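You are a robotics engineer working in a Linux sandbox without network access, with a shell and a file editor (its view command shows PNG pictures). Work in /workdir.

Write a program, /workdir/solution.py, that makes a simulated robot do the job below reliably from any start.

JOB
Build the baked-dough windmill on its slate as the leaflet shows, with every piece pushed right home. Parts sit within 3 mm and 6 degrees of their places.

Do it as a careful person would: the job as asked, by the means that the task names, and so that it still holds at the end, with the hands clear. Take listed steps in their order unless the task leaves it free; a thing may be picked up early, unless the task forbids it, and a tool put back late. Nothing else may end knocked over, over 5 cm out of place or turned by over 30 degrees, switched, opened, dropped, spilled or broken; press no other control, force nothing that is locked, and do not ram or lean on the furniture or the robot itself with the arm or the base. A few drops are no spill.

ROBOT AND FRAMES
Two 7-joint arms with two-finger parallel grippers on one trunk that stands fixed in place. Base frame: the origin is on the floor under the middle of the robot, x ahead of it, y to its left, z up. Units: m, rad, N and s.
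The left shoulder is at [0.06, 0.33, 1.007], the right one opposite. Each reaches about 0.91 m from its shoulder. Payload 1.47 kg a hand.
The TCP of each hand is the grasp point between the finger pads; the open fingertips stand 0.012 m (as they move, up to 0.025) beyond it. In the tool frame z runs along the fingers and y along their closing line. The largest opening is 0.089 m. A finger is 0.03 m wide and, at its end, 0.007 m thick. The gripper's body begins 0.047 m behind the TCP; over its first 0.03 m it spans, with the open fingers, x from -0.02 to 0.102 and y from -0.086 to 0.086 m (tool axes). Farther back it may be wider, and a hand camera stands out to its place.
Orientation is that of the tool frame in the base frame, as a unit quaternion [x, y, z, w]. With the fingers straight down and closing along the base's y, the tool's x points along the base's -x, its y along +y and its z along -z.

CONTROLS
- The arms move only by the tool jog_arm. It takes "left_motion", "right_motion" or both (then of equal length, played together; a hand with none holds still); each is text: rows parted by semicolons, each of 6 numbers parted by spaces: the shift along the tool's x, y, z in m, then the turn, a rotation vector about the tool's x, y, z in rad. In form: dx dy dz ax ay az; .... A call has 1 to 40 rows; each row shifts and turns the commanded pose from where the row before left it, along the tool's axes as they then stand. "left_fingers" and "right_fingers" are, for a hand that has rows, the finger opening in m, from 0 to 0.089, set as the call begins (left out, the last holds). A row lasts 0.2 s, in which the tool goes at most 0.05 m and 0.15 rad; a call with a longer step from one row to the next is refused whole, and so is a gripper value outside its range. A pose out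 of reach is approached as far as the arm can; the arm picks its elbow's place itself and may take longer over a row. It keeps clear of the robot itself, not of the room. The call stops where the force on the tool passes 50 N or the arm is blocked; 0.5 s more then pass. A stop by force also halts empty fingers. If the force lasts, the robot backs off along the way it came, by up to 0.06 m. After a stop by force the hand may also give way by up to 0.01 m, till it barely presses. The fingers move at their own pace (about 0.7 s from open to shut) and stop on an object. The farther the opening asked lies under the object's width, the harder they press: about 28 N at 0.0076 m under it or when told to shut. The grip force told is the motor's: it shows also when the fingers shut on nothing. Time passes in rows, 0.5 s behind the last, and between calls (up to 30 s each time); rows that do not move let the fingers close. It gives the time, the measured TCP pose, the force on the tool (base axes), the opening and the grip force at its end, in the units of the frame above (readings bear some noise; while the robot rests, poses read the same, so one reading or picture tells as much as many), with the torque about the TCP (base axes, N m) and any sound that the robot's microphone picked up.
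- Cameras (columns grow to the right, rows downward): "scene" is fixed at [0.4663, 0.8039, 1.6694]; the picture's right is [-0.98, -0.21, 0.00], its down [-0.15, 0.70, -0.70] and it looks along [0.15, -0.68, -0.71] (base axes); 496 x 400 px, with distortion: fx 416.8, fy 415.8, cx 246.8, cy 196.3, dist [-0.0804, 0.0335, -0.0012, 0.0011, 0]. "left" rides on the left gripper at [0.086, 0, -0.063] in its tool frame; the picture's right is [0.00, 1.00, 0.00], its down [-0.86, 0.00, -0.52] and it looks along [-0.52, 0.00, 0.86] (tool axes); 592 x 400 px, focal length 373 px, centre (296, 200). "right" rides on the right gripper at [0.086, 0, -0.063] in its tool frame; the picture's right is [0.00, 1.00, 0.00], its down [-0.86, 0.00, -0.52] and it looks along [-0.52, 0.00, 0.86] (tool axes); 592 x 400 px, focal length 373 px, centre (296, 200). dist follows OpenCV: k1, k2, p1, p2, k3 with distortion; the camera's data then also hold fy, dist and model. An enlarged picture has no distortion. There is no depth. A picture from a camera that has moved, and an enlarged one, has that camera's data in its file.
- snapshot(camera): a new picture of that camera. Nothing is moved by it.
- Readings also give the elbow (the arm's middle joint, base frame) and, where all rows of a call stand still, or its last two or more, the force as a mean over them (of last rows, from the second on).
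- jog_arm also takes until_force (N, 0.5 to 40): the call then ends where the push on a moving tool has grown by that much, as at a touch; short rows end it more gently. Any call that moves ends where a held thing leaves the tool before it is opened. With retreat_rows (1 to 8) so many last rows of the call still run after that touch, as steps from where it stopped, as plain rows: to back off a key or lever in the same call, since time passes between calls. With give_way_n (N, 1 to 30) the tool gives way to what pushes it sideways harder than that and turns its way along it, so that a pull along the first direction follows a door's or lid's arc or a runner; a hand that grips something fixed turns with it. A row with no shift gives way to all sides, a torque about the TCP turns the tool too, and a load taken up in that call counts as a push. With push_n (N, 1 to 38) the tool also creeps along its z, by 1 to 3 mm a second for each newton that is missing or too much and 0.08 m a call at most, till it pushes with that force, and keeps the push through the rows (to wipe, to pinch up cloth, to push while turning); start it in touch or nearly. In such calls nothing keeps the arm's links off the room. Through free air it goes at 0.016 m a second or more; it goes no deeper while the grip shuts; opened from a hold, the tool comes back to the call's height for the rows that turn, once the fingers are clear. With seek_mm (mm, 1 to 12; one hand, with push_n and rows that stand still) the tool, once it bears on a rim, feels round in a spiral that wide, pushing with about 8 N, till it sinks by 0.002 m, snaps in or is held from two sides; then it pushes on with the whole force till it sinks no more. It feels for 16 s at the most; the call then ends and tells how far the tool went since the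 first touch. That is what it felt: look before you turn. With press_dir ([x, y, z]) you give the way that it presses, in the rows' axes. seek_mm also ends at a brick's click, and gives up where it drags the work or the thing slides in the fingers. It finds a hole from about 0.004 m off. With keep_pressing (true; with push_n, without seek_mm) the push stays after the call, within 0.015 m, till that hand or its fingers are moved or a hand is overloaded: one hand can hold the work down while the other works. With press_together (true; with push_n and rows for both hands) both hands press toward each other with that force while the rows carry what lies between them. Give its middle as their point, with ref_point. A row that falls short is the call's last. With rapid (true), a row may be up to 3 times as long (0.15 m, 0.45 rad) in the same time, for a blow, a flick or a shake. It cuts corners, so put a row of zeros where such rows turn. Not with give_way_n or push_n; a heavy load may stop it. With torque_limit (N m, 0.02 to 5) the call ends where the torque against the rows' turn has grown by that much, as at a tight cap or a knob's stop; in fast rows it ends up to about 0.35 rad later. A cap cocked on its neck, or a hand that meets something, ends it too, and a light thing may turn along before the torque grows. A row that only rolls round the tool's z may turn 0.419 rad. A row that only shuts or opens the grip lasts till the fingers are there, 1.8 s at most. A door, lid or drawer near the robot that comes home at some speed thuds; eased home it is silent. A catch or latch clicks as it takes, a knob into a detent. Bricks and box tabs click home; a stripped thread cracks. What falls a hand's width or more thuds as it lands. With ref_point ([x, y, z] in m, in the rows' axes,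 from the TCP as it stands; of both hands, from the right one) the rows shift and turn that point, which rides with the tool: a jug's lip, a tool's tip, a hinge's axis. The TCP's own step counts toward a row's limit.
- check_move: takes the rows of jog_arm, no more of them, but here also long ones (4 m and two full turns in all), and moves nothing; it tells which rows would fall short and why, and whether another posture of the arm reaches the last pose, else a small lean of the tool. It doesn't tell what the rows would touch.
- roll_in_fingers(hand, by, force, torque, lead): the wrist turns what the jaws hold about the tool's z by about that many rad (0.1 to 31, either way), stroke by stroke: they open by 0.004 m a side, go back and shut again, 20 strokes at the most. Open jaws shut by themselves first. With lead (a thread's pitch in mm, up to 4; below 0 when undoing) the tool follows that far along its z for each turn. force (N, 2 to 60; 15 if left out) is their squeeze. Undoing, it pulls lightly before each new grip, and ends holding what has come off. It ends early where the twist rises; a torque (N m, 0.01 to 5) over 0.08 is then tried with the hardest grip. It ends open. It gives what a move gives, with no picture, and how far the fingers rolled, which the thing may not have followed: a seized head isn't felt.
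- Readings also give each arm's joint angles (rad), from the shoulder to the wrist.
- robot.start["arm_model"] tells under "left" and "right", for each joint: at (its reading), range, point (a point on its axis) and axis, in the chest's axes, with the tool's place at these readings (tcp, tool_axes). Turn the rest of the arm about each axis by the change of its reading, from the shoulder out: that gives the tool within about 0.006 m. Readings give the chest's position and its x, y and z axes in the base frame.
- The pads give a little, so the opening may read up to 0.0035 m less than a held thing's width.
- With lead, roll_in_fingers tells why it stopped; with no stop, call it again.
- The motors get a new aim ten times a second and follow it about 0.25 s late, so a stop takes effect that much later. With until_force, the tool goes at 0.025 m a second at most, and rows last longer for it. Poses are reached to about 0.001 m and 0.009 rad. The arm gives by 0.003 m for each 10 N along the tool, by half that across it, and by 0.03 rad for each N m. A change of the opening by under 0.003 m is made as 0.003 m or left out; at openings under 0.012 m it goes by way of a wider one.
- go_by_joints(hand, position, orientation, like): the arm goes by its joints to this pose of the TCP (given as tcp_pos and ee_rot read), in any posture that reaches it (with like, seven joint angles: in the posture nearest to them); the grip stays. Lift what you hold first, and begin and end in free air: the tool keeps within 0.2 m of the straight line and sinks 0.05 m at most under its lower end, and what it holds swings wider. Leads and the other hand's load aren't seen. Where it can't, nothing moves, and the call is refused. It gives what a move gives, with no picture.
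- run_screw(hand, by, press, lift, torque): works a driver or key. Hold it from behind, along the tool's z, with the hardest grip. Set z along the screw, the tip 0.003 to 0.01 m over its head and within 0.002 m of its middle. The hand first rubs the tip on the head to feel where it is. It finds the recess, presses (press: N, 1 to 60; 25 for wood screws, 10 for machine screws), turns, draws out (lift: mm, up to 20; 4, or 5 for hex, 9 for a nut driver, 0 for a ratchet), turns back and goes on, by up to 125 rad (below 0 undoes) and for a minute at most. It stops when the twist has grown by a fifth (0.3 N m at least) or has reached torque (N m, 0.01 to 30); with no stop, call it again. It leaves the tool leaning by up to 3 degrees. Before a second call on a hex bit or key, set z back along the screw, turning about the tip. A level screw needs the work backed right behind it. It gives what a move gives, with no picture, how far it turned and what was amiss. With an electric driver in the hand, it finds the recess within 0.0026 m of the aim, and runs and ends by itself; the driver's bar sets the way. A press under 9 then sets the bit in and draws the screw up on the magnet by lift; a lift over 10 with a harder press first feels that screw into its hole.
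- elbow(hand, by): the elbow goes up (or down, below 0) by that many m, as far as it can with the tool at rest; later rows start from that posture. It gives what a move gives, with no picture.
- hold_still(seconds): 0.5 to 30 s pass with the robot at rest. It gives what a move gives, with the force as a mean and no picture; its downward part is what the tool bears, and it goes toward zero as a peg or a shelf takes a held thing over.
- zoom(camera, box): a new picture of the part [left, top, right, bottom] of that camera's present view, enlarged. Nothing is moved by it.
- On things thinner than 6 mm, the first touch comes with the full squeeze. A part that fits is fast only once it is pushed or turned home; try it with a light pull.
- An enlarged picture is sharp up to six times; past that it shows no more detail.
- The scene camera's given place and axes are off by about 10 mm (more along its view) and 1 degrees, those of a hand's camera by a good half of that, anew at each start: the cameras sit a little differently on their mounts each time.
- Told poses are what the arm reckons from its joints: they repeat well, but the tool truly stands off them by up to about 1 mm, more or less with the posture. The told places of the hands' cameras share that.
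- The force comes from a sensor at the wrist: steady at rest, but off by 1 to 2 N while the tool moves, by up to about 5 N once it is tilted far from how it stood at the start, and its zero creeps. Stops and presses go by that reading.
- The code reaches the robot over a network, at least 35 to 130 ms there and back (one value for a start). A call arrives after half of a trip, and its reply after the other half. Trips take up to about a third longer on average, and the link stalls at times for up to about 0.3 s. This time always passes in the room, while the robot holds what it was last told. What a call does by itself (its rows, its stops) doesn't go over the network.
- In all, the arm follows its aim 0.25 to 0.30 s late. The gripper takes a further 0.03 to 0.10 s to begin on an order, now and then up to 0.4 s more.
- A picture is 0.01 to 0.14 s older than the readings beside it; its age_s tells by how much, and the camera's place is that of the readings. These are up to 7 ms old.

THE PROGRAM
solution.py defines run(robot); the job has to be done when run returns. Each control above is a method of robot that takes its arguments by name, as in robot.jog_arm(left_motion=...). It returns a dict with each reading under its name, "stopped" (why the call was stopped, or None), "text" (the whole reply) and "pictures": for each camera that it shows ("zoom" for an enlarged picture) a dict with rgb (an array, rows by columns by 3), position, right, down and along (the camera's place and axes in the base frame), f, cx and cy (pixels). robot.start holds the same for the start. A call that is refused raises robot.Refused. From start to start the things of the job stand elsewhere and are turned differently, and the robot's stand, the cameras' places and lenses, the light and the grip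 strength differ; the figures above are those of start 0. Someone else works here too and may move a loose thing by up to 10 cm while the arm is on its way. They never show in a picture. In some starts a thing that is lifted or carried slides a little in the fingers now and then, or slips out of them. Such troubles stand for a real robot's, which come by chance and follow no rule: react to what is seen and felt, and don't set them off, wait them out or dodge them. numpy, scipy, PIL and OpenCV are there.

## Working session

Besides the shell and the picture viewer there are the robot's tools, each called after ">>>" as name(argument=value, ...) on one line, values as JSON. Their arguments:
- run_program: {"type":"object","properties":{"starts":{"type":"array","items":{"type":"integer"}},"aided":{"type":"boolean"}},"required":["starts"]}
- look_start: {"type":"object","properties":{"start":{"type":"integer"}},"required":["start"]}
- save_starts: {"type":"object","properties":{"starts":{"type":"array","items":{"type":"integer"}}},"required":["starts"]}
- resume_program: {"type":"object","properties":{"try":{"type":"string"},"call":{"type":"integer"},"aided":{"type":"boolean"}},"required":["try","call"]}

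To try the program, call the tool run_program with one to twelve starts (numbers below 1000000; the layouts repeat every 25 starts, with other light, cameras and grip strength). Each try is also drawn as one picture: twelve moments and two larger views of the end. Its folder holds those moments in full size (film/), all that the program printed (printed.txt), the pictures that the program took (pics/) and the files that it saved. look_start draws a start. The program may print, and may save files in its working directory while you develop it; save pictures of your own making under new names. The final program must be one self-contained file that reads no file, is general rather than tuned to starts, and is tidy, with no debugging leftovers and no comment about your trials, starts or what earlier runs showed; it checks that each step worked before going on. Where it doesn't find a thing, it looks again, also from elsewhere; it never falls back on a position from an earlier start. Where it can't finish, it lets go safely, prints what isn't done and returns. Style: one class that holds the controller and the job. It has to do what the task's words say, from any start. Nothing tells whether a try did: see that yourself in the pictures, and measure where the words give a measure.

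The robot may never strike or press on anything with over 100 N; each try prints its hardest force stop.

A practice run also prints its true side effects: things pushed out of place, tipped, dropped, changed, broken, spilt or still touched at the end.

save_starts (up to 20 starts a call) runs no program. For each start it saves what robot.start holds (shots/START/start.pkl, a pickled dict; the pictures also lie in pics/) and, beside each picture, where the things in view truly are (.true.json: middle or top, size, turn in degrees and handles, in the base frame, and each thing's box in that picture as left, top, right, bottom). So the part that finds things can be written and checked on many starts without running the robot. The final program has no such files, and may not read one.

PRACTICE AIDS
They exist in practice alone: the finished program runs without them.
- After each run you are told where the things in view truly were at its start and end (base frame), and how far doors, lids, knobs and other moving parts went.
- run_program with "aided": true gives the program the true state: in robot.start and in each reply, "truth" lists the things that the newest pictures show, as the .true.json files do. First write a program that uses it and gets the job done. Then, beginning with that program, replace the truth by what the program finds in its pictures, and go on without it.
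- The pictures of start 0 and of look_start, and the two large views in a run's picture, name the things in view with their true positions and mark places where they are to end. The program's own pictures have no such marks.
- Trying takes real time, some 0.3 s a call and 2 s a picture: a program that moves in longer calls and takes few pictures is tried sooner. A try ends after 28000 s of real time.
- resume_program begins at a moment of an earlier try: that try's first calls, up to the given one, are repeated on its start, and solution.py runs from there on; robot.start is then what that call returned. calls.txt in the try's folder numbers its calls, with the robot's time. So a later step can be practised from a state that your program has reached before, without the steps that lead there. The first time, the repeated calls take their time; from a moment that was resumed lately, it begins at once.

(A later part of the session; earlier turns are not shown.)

```bash
cd /workdir; ls; ls runs | tail -20; wc -l src/*
```

```text
__pycache__
build.sh
dev
pics
runs
shots
solution.py
src
src_022
src_023
src_024
start0
summ.py
022_start103
022_start105
022_start110
022_start120
023_start102
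023_start104
023_start107
023_start108
023_start109
023_start112
023_start115
023_start117
024_start125
024_start126
024_start128
024_start130
024_start131
024_start135
024_start136
024_start138
   213 src/a_geom.py
    77 src/b_arm.py
   138 src/c_parts.py
   199 src/d_sight.py
   221 src/e_hunt.py
   139 src/f_plan.py
   934 src/g_main.py
  1921 total
```

```bash
cd /workdir; cat src/g_main.py
```

```text
# ---------------------------------------------------------------- the job

HANDS = ('left', 'right')
OTHER = {'left': 'right', 'right': 'left'}
SIDE = {'left': 1, 'right': -1}
PARKED = {hand: pose([0.36, 0.5 * side, 1.08], Z * side * 25 * DEG) @ spin(Y, -20) @ spin(X, 180) for hand, side in SIDE.items()}
ABOVE_ALL = TABLE + 0.1
HOVER = 18 * MM
LIFT = 30 * MM
FOUND = 0.3
CLEAR = 0.48
TRIES = 10
TIPPING = 0.9
SWEEP = 0.165
IN_SLOTS = 66 * MM
FLAT = np.array([5 * MM, 5 * MM, 0.25 * MM, 0.003, 0.003, 0.3])
NEARLY = np.array([1.5 * MM, 1.5 * MM, 0.25 * MM, 0.005, 0.005, 0.03])
FREE = np.array([5 * MM, 5 * MM, 2 * MM, 0.2, 0.2, 0.3])
IN_HAND = np.array([1.5 * MM, 0.4 * MM, 1.5 * MM, 0.008, 0.012, 0.015])
SLID = np.array([5 * MM, 0.3 * MM, 5 * MM, 0.01, 0.15, 0.02])
MISTOLD = np.array([2.5 * MM, 2.5 * MM, 2 * MM, 0.004, 0.004, 0.007])
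SEATED = np.array([MM, MM, 0.3 * MM, 0.003, 0.003, 0.02])
HUNG = np.array([1.5 * MM, 1.5 * MM, 1.5 * MM, 0.015, 0.015, 0.015])
LOOSE = np.array([3 * MM, 3 * MM, 3 * MM, 0.015, 0.015, 0.03])
DITHER = 0.7 * MM * np.array([0 * X, 1.5 * Z, X - 1.5 * Z, -X, Y, -Y])
PLAINEST_FIRST = ('gallery deck', 'dark sail', 'roof', 'large storey', 'medium storey', 'small storey', 'light sail', 'two-window wall',
                  'door wall', 'one-window wall', 'picket fence', 'wheat sheaf', 'axle', 'hub cap', 'flour sack', 'doorstep', 'finial')


class Windmill:
    """Drives both arms and builds the mill. A step that goes wrong raises RuntimeError and is tried anew."""

    def __init__(self, robot):
        self.robot, self.now = robot, robot.start
        self.arms = {hand: arm_model(robot.start, hand) for hand in HANDS}
        self.lenses = {hand: SimpleNamespace(mount=np.eye(4), shift=np.zeros(3), dough=USUAL_DOUGH, focal=robot.start['pictures'][hand]['f'])
                       for hand in HANDS}
        self.kit = kit()
        self.base, self.rack, self.board = self.thing('base'), self.thing('rack'), self.thing('board')
        self.pieces = [self.thing(name) for name, *_ in leaflet()]
        self.built, self.reserved = [self.base], np.zeros((0, 2))

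    def thing(self, name):
        kind = self.kit.get(name)
        return SimpleNamespace(name=name, kind=kind, form=kind and kind.form, frame=None, mark=0, studied=False, hand=None, grasp=None, width=None)

    # ------------------------------------------------------------ the room

    def things(self, *but):
        return [t for t in (self.board, self.rack, self.base, *self.pieces) if t.frame is not None and not any(t is b for b in but)]

    def supports(self):
        return [t for t in (self.board, self.rack, self.base) if t.frame is not None]

    def load(self, hand):
        return next((t for t in self.pieces if t.hand == hand), None)

    def middle(self, thing):
        return apply(thing.frame, thing.form.middle)

    def cloud(self, *but):
        return np.vstack([np.zeros((0, 3))] + [apply(t.frame, t.form.cloud) for t in self.things(*but)])

    def screens(self, *but):
        """What may hide a thing from a camera."""
        return [(t.form, t.frame, -0.7 * MM if t is self.board or t is self.rack or t is self.base else MM) for t in self.things(*but)]

    def ground(self, spots):
        """The height of the table, board, rack or base at spots."""
        heights = np.full(spots.shape[:-1], TABLE)
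        for top in self.supports():
            half = top.form.corners.max(axis=0)[:2] - 2 * MM
            over = np.all(np.abs((spots - top.frame[:2, 3]) @ top.frame[:2, :2]) < half, axis=-1)
            heights = np.where(over, np.maximum(heights, top.frame[2, 3]), heights)
        return heights

    def back(self):
        """How far ahead the leaflet's stand may begin."""
        return max([apply(t.frame, t.form.corners)[:, 0].max() for t in self.supports()], default=0.8) + 15 * MM

    def headroom(self, form, frame):
        """The room that a shape leaves to the ground (counted twice) and to the leaning leaflet."""
        corners = apply(frame, form.corners)
        return min(2 * (corners[:, 2] - self.ground(corners[:, :2])).min(), (self.back() + 0.27 * (corners[:, 2] - TABLE) - corners[:, 0]).min())

    # ------------------------------------------------------------ moving

    def tool(self, hand):
        return pose(self.now[hand + '_tcp_pos'] + self.lenses[hand].shift, Rotation.from_quat(self.now[hand + '_ee_rot']).as_rotvec())

    def angles(self, hand):
        return np.array([self.now[hand + '_joint angles']])

    def opening(self, hand):
        return self.now[hand + '_opening']

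    def move(self, hand, path=(), opening=None, rest=2, **options):
        """Leads a hand through poses, one a row; tells whether it got to their end without a stop."""
        poses = [self.tool(hand), *path]
        poses = np.array(poses + poses[-1:] * rest)
        steps = inv(poses[:-1]) @ poses[1:]
        rows = [' '.join(f'{value:.6f}' for value in row) for row in np.column_stack([steps[:, :3, 3], turn_of(steps)])]
        if opening is not None:
            options[hand + '_fingers'] = float(np.clip(opening, 0, 0.089))
        for first in range(0, len(rows), 40):
            self.now = self.robot.jog_arm(**{hand + '_motion': '; '.join(rows[first:first + 40])}, **options)
            if self.now['stopped']:
                break
        load = self.load(hand)
        if load:
            load.frame = self.tool(hand) @ load.grasp
            if not self.gripping(hand):
                load.hand, place = None, self.middle(load)
                load.frame = shifted(load.frame, Z * (self.ground(place[:2]) + 0.01 - place[2]))
                self.lose(load, 'slipped out')
        return not self.now['stopped']

    def glide(self, hand, goal, stride=0.02, **options):
        return self.move(hand, straight(self.tool(hand), goal, stride), **options)

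    def gripping(self, hand):
        return self.now[hand + '_finger_force'] > 2

    def room_at(self, hand, tools, opening):
        """For each tool pose in turn: the clearance of the hand with its load, and their lowest point."""
        load, spans = self.load(hand), [round(value / MM) for value in (self.opening(hand), opening or self.opening(hand))]
        cloud = self.cloud(load)
        for tool in tools:
            bodies = [(gripper(max(spans), min(spans)), tool)] + ([(load.form, tool @ load.grasp)] if load else [])
            yield (min(min(nearness(*body, cloud), self.headroom(*body)) for body in bodies),
                   min(apply(frame, form.corners)[:, 2].min() for form, frame in bodies))

    def apart(self, hand, postures):
        """Which postures keep an arm well away from the other."""
        other = limbs(self.arms[OTHER[hand]], self.angles(OTHER[hand]))[0]
        return length(limbs(self.arms[hand], postures)[:, :, None] - other).min(axis=(1, 2)) > 0.17

    def ways(self, hand, goal, opening):
        """Paths to a pose that keep clear of all things, the shortest first: straight, or up, across and down."""
        arm, ends = self.arms[hand], (self.tool(hand), goal)
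        rooms = [room for room, _ in self.room_at(hand, ends, opening)]
        if length((goal - ends[0])[:3, 3]) < 0.08 and length(turn_of(inv(ends[0]) @ goal)) < 0.5:
            if all(room > min(*rooms, 0.02) - 2 * MM for room, _ in self.room_at(hand, straight(*ends, 0.01), opening)):
                yield straight(*ends)
        shifts = np.array([(-back, 0, up) for up in (0, 0.03, 0.06, 0.1, 0.15, 0.2, 0.26) for back in (0, 0.05, 0.12)])
        vias = [shifted(end, shifts) for end in ends]
        reached = [np.flatnonzero(np.isfinite(effort(arm, via)) | (length(shifts) == 0)) for via in vias]

        @lru_cache(maxsize=None)
        def open_exit(end, index):
            path = straight(ends[end], vias[end][index], 0.012)
            needs = np.minimum(0.02, min(rooms[end], 3 * MM) - MM + 0.25 * length((path - ends[end])[:, :3, 3]))
            found = list(self.room_at(hand, path, opening))
            return all(room > need for (room, _), need in zip(found, needs)) and found[-1][0] > 0.02 and found[-1][1] > ABOVE_ALL

        for first, last in sorted(product(*reached), key=lambda pair: np.abs(shifts[list(pair)]).sum()):
            if open_exit(0, first) and open_exit(1, last):
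                across = swing(arm, vias[0][first], vias[1][last])
                fine = np.vstack([straight(a, b, 0.02) for a, b in zip(across, across[1:])] + [across[:1]])
                if all(room > 0.02 and low > ABOVE_ALL - 0.01 for room, low in self.room_at(hand, fine[RANDOM.permutation(len(fine))], opening)):
                    yield np.vstack([straight(ends[0], vias[0][first]), [vias[0][first]], across, [vias[1][last]], straight(vias[1][last], goal, 0.025)])

    def reach(self, hand, goal, opening=None):
        """Takes a hand to a pose if there is a way; tells whether there was."""
        for path in islice(self.ways(hand, goal, opening), 8):
            postures = postures_along(self.arms[hand], self.angles(hand), path)
            if postures is not None and self.apart(hand, postures).all():
                if not self.move(hand, path, opening) or length((self.tool(hand) - goal)[:3, 3]) > 0.015:
                    raise RuntimeError(f'the {hand} arm was held up on its way')
                return True
        return False

    def travel(self, hand, goal, opening=None):
        if not self.reach(hand, goal, opening):
            self.park(OTHER[hand])
            self.park(hand)
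            if not self.reach(hand, goal, opening):
                raise RuntimeError(f'there is no way for the {hand} hand')

    def drift(self, hand):
        return np.abs(posture(self.arms[hand], self.tool(hand)[None])[0] - self.angles(hand)).max()

    def park(self, hand):
        """Takes a hand out of the way, with its elbow up."""
        goal = PARKED[hand]
        away = length((self.tool(hand) - goal)[:3, 3]) > 0.02
        if away and self.base.frame is not None and self.reach(hand, goal):
            away = False
        elif away and self.tool(hand)[2, 3] < 1:
            self.glide(hand, shifted(self.tool(hand), [-0.03, 0, 1.03 - self.tool(hand)[2, 3]]))
        if away or self.drift(hand) > 0.2:
            self.now = self.robot.go_by_joints(hand=hand, position=(goal[:3, 3] - self.lenses[hand].shift).tolist(),
                                               like=posture(self.arms[hand], goal[None])[0][0].tolist(),
                                               orientation=Rotation.from_matrix(goal[:3, :3]).as_quat().tolist())

    # ------------------------------------------------------------ looking

    def look(self, hand, target=None, field=0.1):
        """A picture from a hand; with a target, enlarged to about that field (m from top to bottom) around it."""
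        lens, whole = self.lenses[hand], np.array([592, 400])
        if target is None:
            picture = self.robot.snapshot(camera=hand)['pictures'][hand]
        else:
            point = apply(inv(self.tool(hand) @ CAMERA @ lens.mount), target)
            half = whole * np.clip(field * lens.focal / point[2] / whole[1], 0.17, 1) / 2
            centre = np.clip(whole / 2 + lens.focal * point[:2] / point[2], half, whole - half)
            picture = self.robot.zoom(camera=hand, box=np.rint([*(centre - half), *(centre + half)]).astype(int).tolist())['pictures']['zoom']
        view = view_of(picture, hand, self.tool(hand)[:3, 3], self.opening(hand), self.lenses)
        view.screens.append((gripper(*[round(self.opening(OTHER[hand]) / MM)] * 2), self.tool(OTHER[hand]), 2 * MM))
        return view

    def aim(self, hand, points, distance, costs, wrist=None, but=()):
        """Brings a hand's camera to see points, from the cheapest direction that is free; tells whether there was one."""
        arm, target = self.arms[hand], np.mean(points, axis=0)
        ways = np.flatnonzero(costs < 3.5)
        tools = viewpoints(target, SPHERE[ways], distance)
        flat = tools.reshape(-1, 4, 4)
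        postures, _ = posture(arm, flat)
        turning = 0.1 * np.abs(postures - self.angles(hand)).sum(axis=1) if wrist is None else 1.5 * np.abs(postures[:, 6] - wrist)
        fit = (apply(flat, gripper(89, 89).corners)[..., 2].min(axis=1) > ABOVE_ALL + 0.005) & self.apart(hand, postures)
        totals = np.where(fit, effort(arm, flat) + turning, np.inf).reshape(len(ways), -1) + costs[ways, None]
        screens = self.screens(*but) + [(gripper(*[round(self.opening(OTHER[hand]) / MM)] * 2), self.tool(OTHER[hand]), 0)]
        for row, way in zip(totals, SPHERE[ways]):
            if row.min() < totals.min() + 4:
                row += 4 * np.mean(np.any([hides(form, apply(inv(frame), points), apply(inv(frame), target - distance * way), margin)
                                           for form, frame, margin in screens], axis=0))
        order = np.argsort(totals, axis=None)[:min(400, np.isfinite(totals).sum())]
        clear = (tool for tool, (room, _) in zip(flat[order], self.room_at(hand, flat[order], 0.089)) if room > 0.025)
        return any(self.reach(hand, tool, None if self.load(hand) else 0.089) for tool in islice(clear, 0, 40, 8))

    def overview(self, hand, target, heading=0, slant=0, distance=0.33, wrist=0):
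        """A list of one picture of a place, or of none where the hand cannot get it in view."""
        return [self.look(hand)] if self.aim(hand, [target], distance, slanting(heading, slant), wrist, self.things()) else []

    def find_base(self):
        """Finds the base in a picture from high up. Its slots look much the same turned about, so it is tried that way too."""
        kind, spread = self.base.kind, [8 * MM, 8 * MM, 10 * MM, 0.015, 0.015, 0.1]
        twins = [np.eye(4), spin(Z, 180), pose(2 * TOWER) @ spin(Z, 180), pose(2 * TOWER)]
        for hand, target in (('left', (0.64, 0.03)), ('right', (0.64, -0.1)), ('left', (0.55, 0.25)), ('right', (0.55, -0.3))):
            self.park(OTHER[hand])
            views = [] if self.load(hand) else self.overview(hand, np.array([*target, TABLE]), distance=0.48)
            if views:
                spots = spots_within(np.subtract(target, 0.25), np.add(target, 0.25), grain(kind.form)).reshape(-1, 2)
                frames = lying(kind.form, headings(kind, np.eye(4)), likely_spots(views, kind.form, spots, on_board, []), on_board)
                best = search(views, kind, frames, spread, [])[0][1]
                mark, frame = max((search(views, kind, (best @ twin)[None], spread, [])[0] for twin in twins), key=lambda fit: fit[0])
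                if mark > 0.2:
                    return self.base_at(levelled(frame, TABLE + 0.034))
        raise RuntimeError('the base is not to be seen')

    def check_base(self):
        """Takes the place of the base anew, looking far and wide if it is not about where it was."""
        hand = 'right' if self.load('left') else 'left'
        for lost in (False, True):
            if lost:
                self.find_base()
            self.park(OTHER[hand])
< truncated lines 260-671 >
...s of a piece that may have slid between the fingers."""
        pivot = self.tool(thing.hand) @ pose(Z * 0.012)
        moves = RANDOM.normal(size=(3000, 6)) * SLID
        fits = search(views, thing.kind, pivot @ pose(moves[:, :3], moves[:, 3:]) @ inv(pivot) @ thing.frame, [MM] * 3 + [0.02] * 3, self.screens(thing))
        return [frame for _, frame in fits[:2] if np.any(np.greater(offset(thing.kind, frame, thing.frame), (2 * MM, 3 * DEG)))]

    def sight(self, eyes, thing, goal, seat, last=None, engaged=False):
        """Fits a held piece and its seat to new pictures, going on from the last fit if that still serves; None if they do not show.

        The fit tells the tool pose at which the piece would be home, and the axes of its seat.
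        """
        parent, hand, held, rim = seat.parent, thing.hand, thing.frame, self.rim(thing, seat)
        views = [self.look(eye, (rim + self.middle(thing)) / 2, 0.12) for eye in eyes]
        if thing.kind.wheel:
            views.append(self.look(hand, self.middle(thing), 0.06))
        things, leeways = [thing], [IN_HAND]
        if parent is not self.base:
            things, leeways = [thing, parent], [IN_HAND, SEATED if parent.frame[2, 2] > 0.5 else HUNG]
        fits = [self.register(views, rim, things, leeways, 8, last)] if last else []
        if not engaged and (not last or max(np.subtract(last.marks, fits[0].marks)) > 0.1):
            fits += [self.register(views, rim, things, leeways, sweep) for sweep in (8, 28)]
            for thing.frame in self.slides(views, thing) if max(fit.marks[1] for fit in fits) < CLEAR else ():
                fits += [self.register(views, rim, things, leeways, sweep) for sweep in (8, 28)]
        fit = max(fits, key=lambda fit: sum(fit.marks) - np.dot((15, 0.6), offset(thing.kind, fit.frames[0], held)))
        thing.frame, thing.grasp = fit.start, inv(self.tool(hand)) @ fit.start
        found = (fit.moved @ parent.frame if parent is self.base else fit.frames[1]) @ seat.place
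        fit.home = shifted(fit.moved @ goal, (found - fit.moved @ parent.frame @ seat.place)[:3, 3]) @ inv(fit.frames[0]) @ self.tool(hand)
        fit.axes = found[:3, :3]
        return fit if min(fit.marks) > FOUND else None

    def rim(self, thing, seat):
        """Where a piece first meets its seat."""
        return apply(seat.parent.frame @ seat.place, Z * (seat.depth + min(0, thing.form.corners[:, 2].min())))

    def short_of(self, thing, fit):
        """By what shift and turn, in the axes of its seat, a held piece is off its place."""
        return (miss((fit.home @ thing.grasp)[None], thing.frame[None])[0].reshape(2, 3) @ fit.axes).ravel()

    def line_up(self, eyes, thing, goal, seat, aside):
        """Brings a held piece just before its seat, a little shifted and turned aside; gives the last fit."""
        fit, level = None, goal[2, 2] ** 2 < 0.5
        for _ in range(4):
            fit = self.sight(eyes, thing, goal, seat, fit)
            if not fit:
                self.base.mark = 0
                raise RuntimeError(f'the {thing.name} or its seat does not look as it should')
            fit.home = nudged(fit.home, (fit.home @ thing.grasp)[:3, 3], aside)
            error = self.short_of(thing, fit)
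            self.glide(thing.hand, shifted(fit.home, fit.axes[:, 2] * (seat.depth + 6 * MM)), 6 * MM)
            if length(error[:2]) < (0.8 if level else 1.5) * MM and length(error[3:]) < 0.02:
                break
        return fit

    def lower_in(self, thing, seat, fit):
        """Presses a piece down into its seat; tells whether it may be let go.

        The grip narrows a socket, so a piece that has one only comes down the last of the way as the fingers open.
        """
        self.glide(thing.hand, shifted(fit.home, fit.axes[:, 2] * -3 * MM), 2 * MM, until_force=7 if seat.parent is self.base else 4)
        return self.short_of(thing, fit)[2] < (seat.depth + MM if thing.form.holes else 3 * MM)

    def slide_in(self, eyes, thing, goal, seat, fit):
        """Pushes a piece level into its seat; tells whether it is home.

        The tower tips under a push that is too light to be felt on the move, so the hand goes by stages and feels and looks between them.
        """
        hand, axis = thing.hand, fit.axes[:, 2]
        calm = self.felt(hand)
        for stage, height in enumerate([seat.depth - 4.5 * MM, *np.linspace(seat.depth - 7.5 * MM, 2.5 * MM, int(seat.depth / 0.01) + 1)]):
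            if not self.glide(hand, shifted(fit.home, axis * height), 2 * MM, until_force=4):
                return False
            push = (self.felt(hand) - calm) @ axis / TIPPING
            if stage < 2 or push > 0.5:
                seen = self.sight(eyes, thing, goal, seat, fit, engaged=True)
                if not seen or push + (self.short_of(thing, seen)[2] - height) / (3.5 * MM) > 1:
                    return False
        self.glide(hand, shifted(fit.home, axis * -0.5 * MM), MM, until_force=4)
        return True

    def felt(self, hand):
        self.now = self.robot.hold_still(seconds=1)
        return np.array(self.now[hand + '_force'])

    def insert(self, thing, goal, seat):
        """Brings a held piece before its seat, lines it up by both cameras and pushes it home.

        A level one is aimed a little high, as an axle lifts easily; one on the tower toward a line just before its axis,
        so that the play does not add up when the sails are pushed on.
        """
        hand, ideal = thing.hand, seat.parent.frame @ seat.place
        level, lean = ideal[2, 2] < 0.5, (apply(self.base.frame, TOWER - Y * MM) - ideal[:3, 3]) * [1, 1, 0]
        bias = Z * 0.3 * MM if level else np.clip(0.6 * lean, -0.6 * MM, 0.6 * MM) * (length(lean) < 0.01)
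        self.travel(hand, shifted(goal, ideal[:3, 2] * (seat.depth + HOVER)) @ inv(thing.grasp))
        eyes = self.watch(hand, thing, self.rim(thing, seat))
        for count, (*aside, turn) in enumerate(DITHER):
            shift = ideal[:3, :2] @ aside if count > 1 else bias
            fit = self.line_up(eyes, thing, goal, seat, np.append(shift, ideal[:3, 2] * turn / thing.form.radius))
            if self.slide_in(eyes, thing, goal, seat, fit) if level else self.lower_in(thing, seat, fit):
                self.let_go(hand)
                thing.frame = ideal
                return self.verify(thing, eyes)
            self.glide(hand, shifted(self.tool(hand), fit.axes[:, 2] * (seat.depth + 10 * MM - self.short_of(thing, fit)[2])), 3 * MM)
        raise RuntimeError(f'the {thing.name} does not go in')

    def sits(self, thing, views):
        """Whether pictures show a piece where it should be on the mill, and the pose that they show."""
        fit = max((self.register(views, self.middle(thing), [thing], [LOOSE], sweep) for sweep in (8, 28)), key=lambda fit: sum(fit.marks))
        frame, thing.mark = inv(fit.moved) @ fit.frames[0], fit.marks[1]
        shift, angle = offset(thing.kind, frame, thing.frame)
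        return thing.mark > FOUND and shift < 2.5 * MM and angle < 4 * DEG + 1.5 * MM / thing.form.radius, frame

    def verify(self, thing, eyes):
        """Checks that a piece that was let go sits right, if need be from more sides, and notes where it is within its play."""
        good, frame = self.sits(thing, [self.look(eye, self.middle(thing), field) for eye in eyes for field in (0.12, 1)])
        if not good:
            views = self.study(thing, 0.15)
            good, frame = self.sits(thing, views) if views else (good, frame)
        if not good:
            thing.frame = frame
            raise RuntimeError(f'the {thing.name} does not sit right')
        thing.frame = shifted(thing.frame, (apply(frame, thing.form.middle) - self.middle(thing)) * [1, 1, 0])

    def place(self, thing, goal, station):
        if station.seat:
            self.insert(thing, goal, station.seat)
        else:
            self.set_down(thing, goal)

    def put_away(self, thing):
        """Lays a held piece on the board: in a steady stance if the hold allows one, else as it hangs."""
        side, grips = HANDS.index(thing.hand), holds(thing.kind)
        hold = length((grips.tools - inv(thing.grasp))[:, :3].reshape(-1, 12)).argmin()
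        self.park(OTHER[thing.hand])
        for rest in sorted(self.rests(thing), key=lambda r: r.least[side, hold] + (5 if r.seat else 0)):
            while not self.probe(rest, side, hold):
                pass
            if np.isfinite(rest.least[side, hold]):
                return self.place(thing, rest.frames[self.best_turn(rest, side, hold)], rest)
        self.abandon(thing)

    def abandon(self, thing):
        """Lowers a piece from the parked hand until it or the hand meets the board, and lets it go."""
        hand = thing.hand
        self.park(OTHER[hand])
        self.park(hand)
        for spot in self.free_spots(thing, 6):
            if self.reach(hand, shifted(self.tool(hand), [*spot, ABOVE_ALL + 2 * thing.form.radius] - self.middle(thing))):
                self.glide(hand, shifted(self.tool(hand), Z * (TABLE - self.middle(thing)[2])), 4 * MM, until_force=4)
                break
        self.let_go(hand)
        thing.mark = 0

    def clear_hands(self):
        """Draws empty hands back from whatever they are close to."""
        for hand in HANDS:
            if not self.load(hand) and next(self.room_at(hand, [self.tool(hand)], None))[0] < 0.015:
                self.let_go(hand)

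    # ------------------------------------------------------------ the steps

    def persist(self, task, step, *arguments):
        """Tries a step, each time with empty hands, until it tells that it is done."""
        for _ in range(TRIES):
            try:
                self.clear_hands()
                if self.base.mark < FOUND:
                    self.check_base()
                for thing in filter(None, map(self.load, HANDS)):
                    self.put_away(thing)
                if step(*arguments):
                    return
            except (RuntimeError, self.robot.Refused) as trouble:
                print(f'Trying again: {trouble}.')
        raise RuntimeError(f'{task} did not work')

    def carry(self, thing, seat=None):
        """Takes a piece to its seat or to a rest on the way there, or without a seat out of the way; tells whether it has arrived.

        A hold with which that goes wrong costs more from then on.
        """
        if thing.mark < FOUND + 0.1 and not thing.studied:
            self.seek(thing)
        plan = self.route(thing, seat) if seat else self.route_aside(thing)
        thing.kind.holds.costs[plan.kin] += 1
        self.pick(thing, plan)
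        self.place(thing, plan.goal, plan.target)
        thing.kind.holds.costs[plan.kin] -= 1
        return plan.target.seat is seat

    def askew(self):
        """By how many degrees the base has to turn for the mill to face the robot."""
        return np.degrees(np.arctan2(-self.base.frame[1, 1], self.base.frame[0, 1]))

    def swivel(self, centre):
        """Draws the base to a spot and turns it by up to a quarter, with the fingers in two slots; tells whether it then faces the robot.

        The fingers lean to get in corner first, and are set upright for the turn.
        """
        base, end, turn = self.base, tip(IN_SLOTS), np.clip(self.askew(), -95, 95)
        erect = max(pose(TOWER + Z * (end - 7 * MM)) @ spin(Z, [0, 90, 180, 270]) @ spin(X, 180), key=lambda tool: (base.frame @ tool)[0, 0])
        leaning = erect @ pose([-7 * MM, 0, end + MM]) @ spin(Y, 25) @ pose([14.5 * MM, 0, -end])
        there = levelled(shifted(base.frame, [*(centre - base.frame[:2, 3]), 0]), base.frame[2, 3])
        turning = there @ spin(Z, [*np.linspace(0, turn, 26), turn - 3 * np.sign(turn)]) @ erect
        hand = min(HANDS, key=lambda h: effort(self.arms[h], np.array([base.frame @ leaning, *turning])).max())
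        self.park(OTHER[hand])
        self.travel(hand, base.frame @ leaning @ BACK_OFF, IN_SLOTS)
        self.spot(base, [self.look(hand)])
        for aside in (0, 1.2, -1.2, 2.4, -2.4):
            goal = base.frame @ leaning @ at_mm(0, aside, 0)
            self.glide(hand, shifted(goal, Z * 18 * MM))
            self.glide(hand, goal, 3 * MM, until_force=5)
            if self.tool(hand)[2, 3] < goal[2, 3] + 3 * MM:
                self.move(hand, np.vstack([straight(goal, there @ leaning, 4 * MM), straight(there @ leaning, there @ erect, 2 * MM), turning]))
                self.base_at(levelled(self.tool(hand) @ inv(erect), base.frame[2, 3]))
                break
        self.glide(hand, shifted(self.tool(hand), Z * 0.06), 6 * MM)
        self.check_base()
        return abs(self.askew()) < 15

    def face_base(self):
        """Turns a base that faces away, as the hands cannot reach round the mill; first clears the room for that."""
        if abs(self.askew()) > 15:
            spots = self.spots(0.005, self.base.frame[:3, 3], 0.12)
            spots = spots[spots[:, 0] + SWEEP < self.back() + 5 * MM]
            swept = np.array([KDTree(apply(t.frame, t.form.cloud)[:, :2]).query(spots)[0] < SWEEP for t in (self.rack, *self.pieces)])
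            best = np.argmin([9, *(t.form.radius for t in self.pieces)] @ swept + 0.2 * length(spots - self.base.frame[:2, 3]))
            self.reserved = self.spots(0.01, spots[best], SWEEP)
            for thing in compress(self.pieces, swept[1:, best]):
                self.persist(f'setting the {thing.name} aside', self.carry, thing)
            self.persist('turning the base', self.swivel, spots[best])
            self.reserved = self.reserved[:0]

    def mount(self, name, carrier, place, depth):
        """One step of the leaflet."""
        seat = SimpleNamespace(parent=next(t for t in self.built if t.name == carrier), place=place, depth=depth)
        spares = [t for t in self.pieces if t.name == name and not any(t is b for b in self.built)]
        thing = min(spares, key=lambda t: length(self.middle(t) - apply(seat.parent.frame, place[:3, 3])))
        self.persist(f'mounting the {name}', self.carry, thing, seat)
        self.built.append(thing)

    def finish(self):
        """Leaves both hands empty and out of the way."""
        self.clear_hands()
        for hand in HANDS:
            if self.load(hand):
                self.abandon(self.load(hand))
            self.park(hand)

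    def build(self):
        try:
            self.survey()
            self.face_base()
            for name, carrier, seat, depth in leaflet():
                self.mount(name, carrier, seat, depth * MM)
        except (RuntimeError, self.robot.Refused) as trouble:
            print(f'Stopped: {trouble}. Not mounted: {", ".join(name for name, *_ in leaflet()[len(self.built) - 1:])}.')
        try:
            self.finish()
        except (RuntimeError, self.robot.Refused) as trouble:
            print(f'The hands could not be put away: {trouble}.')


def run(robot):
    Windmill(robot).build()
```

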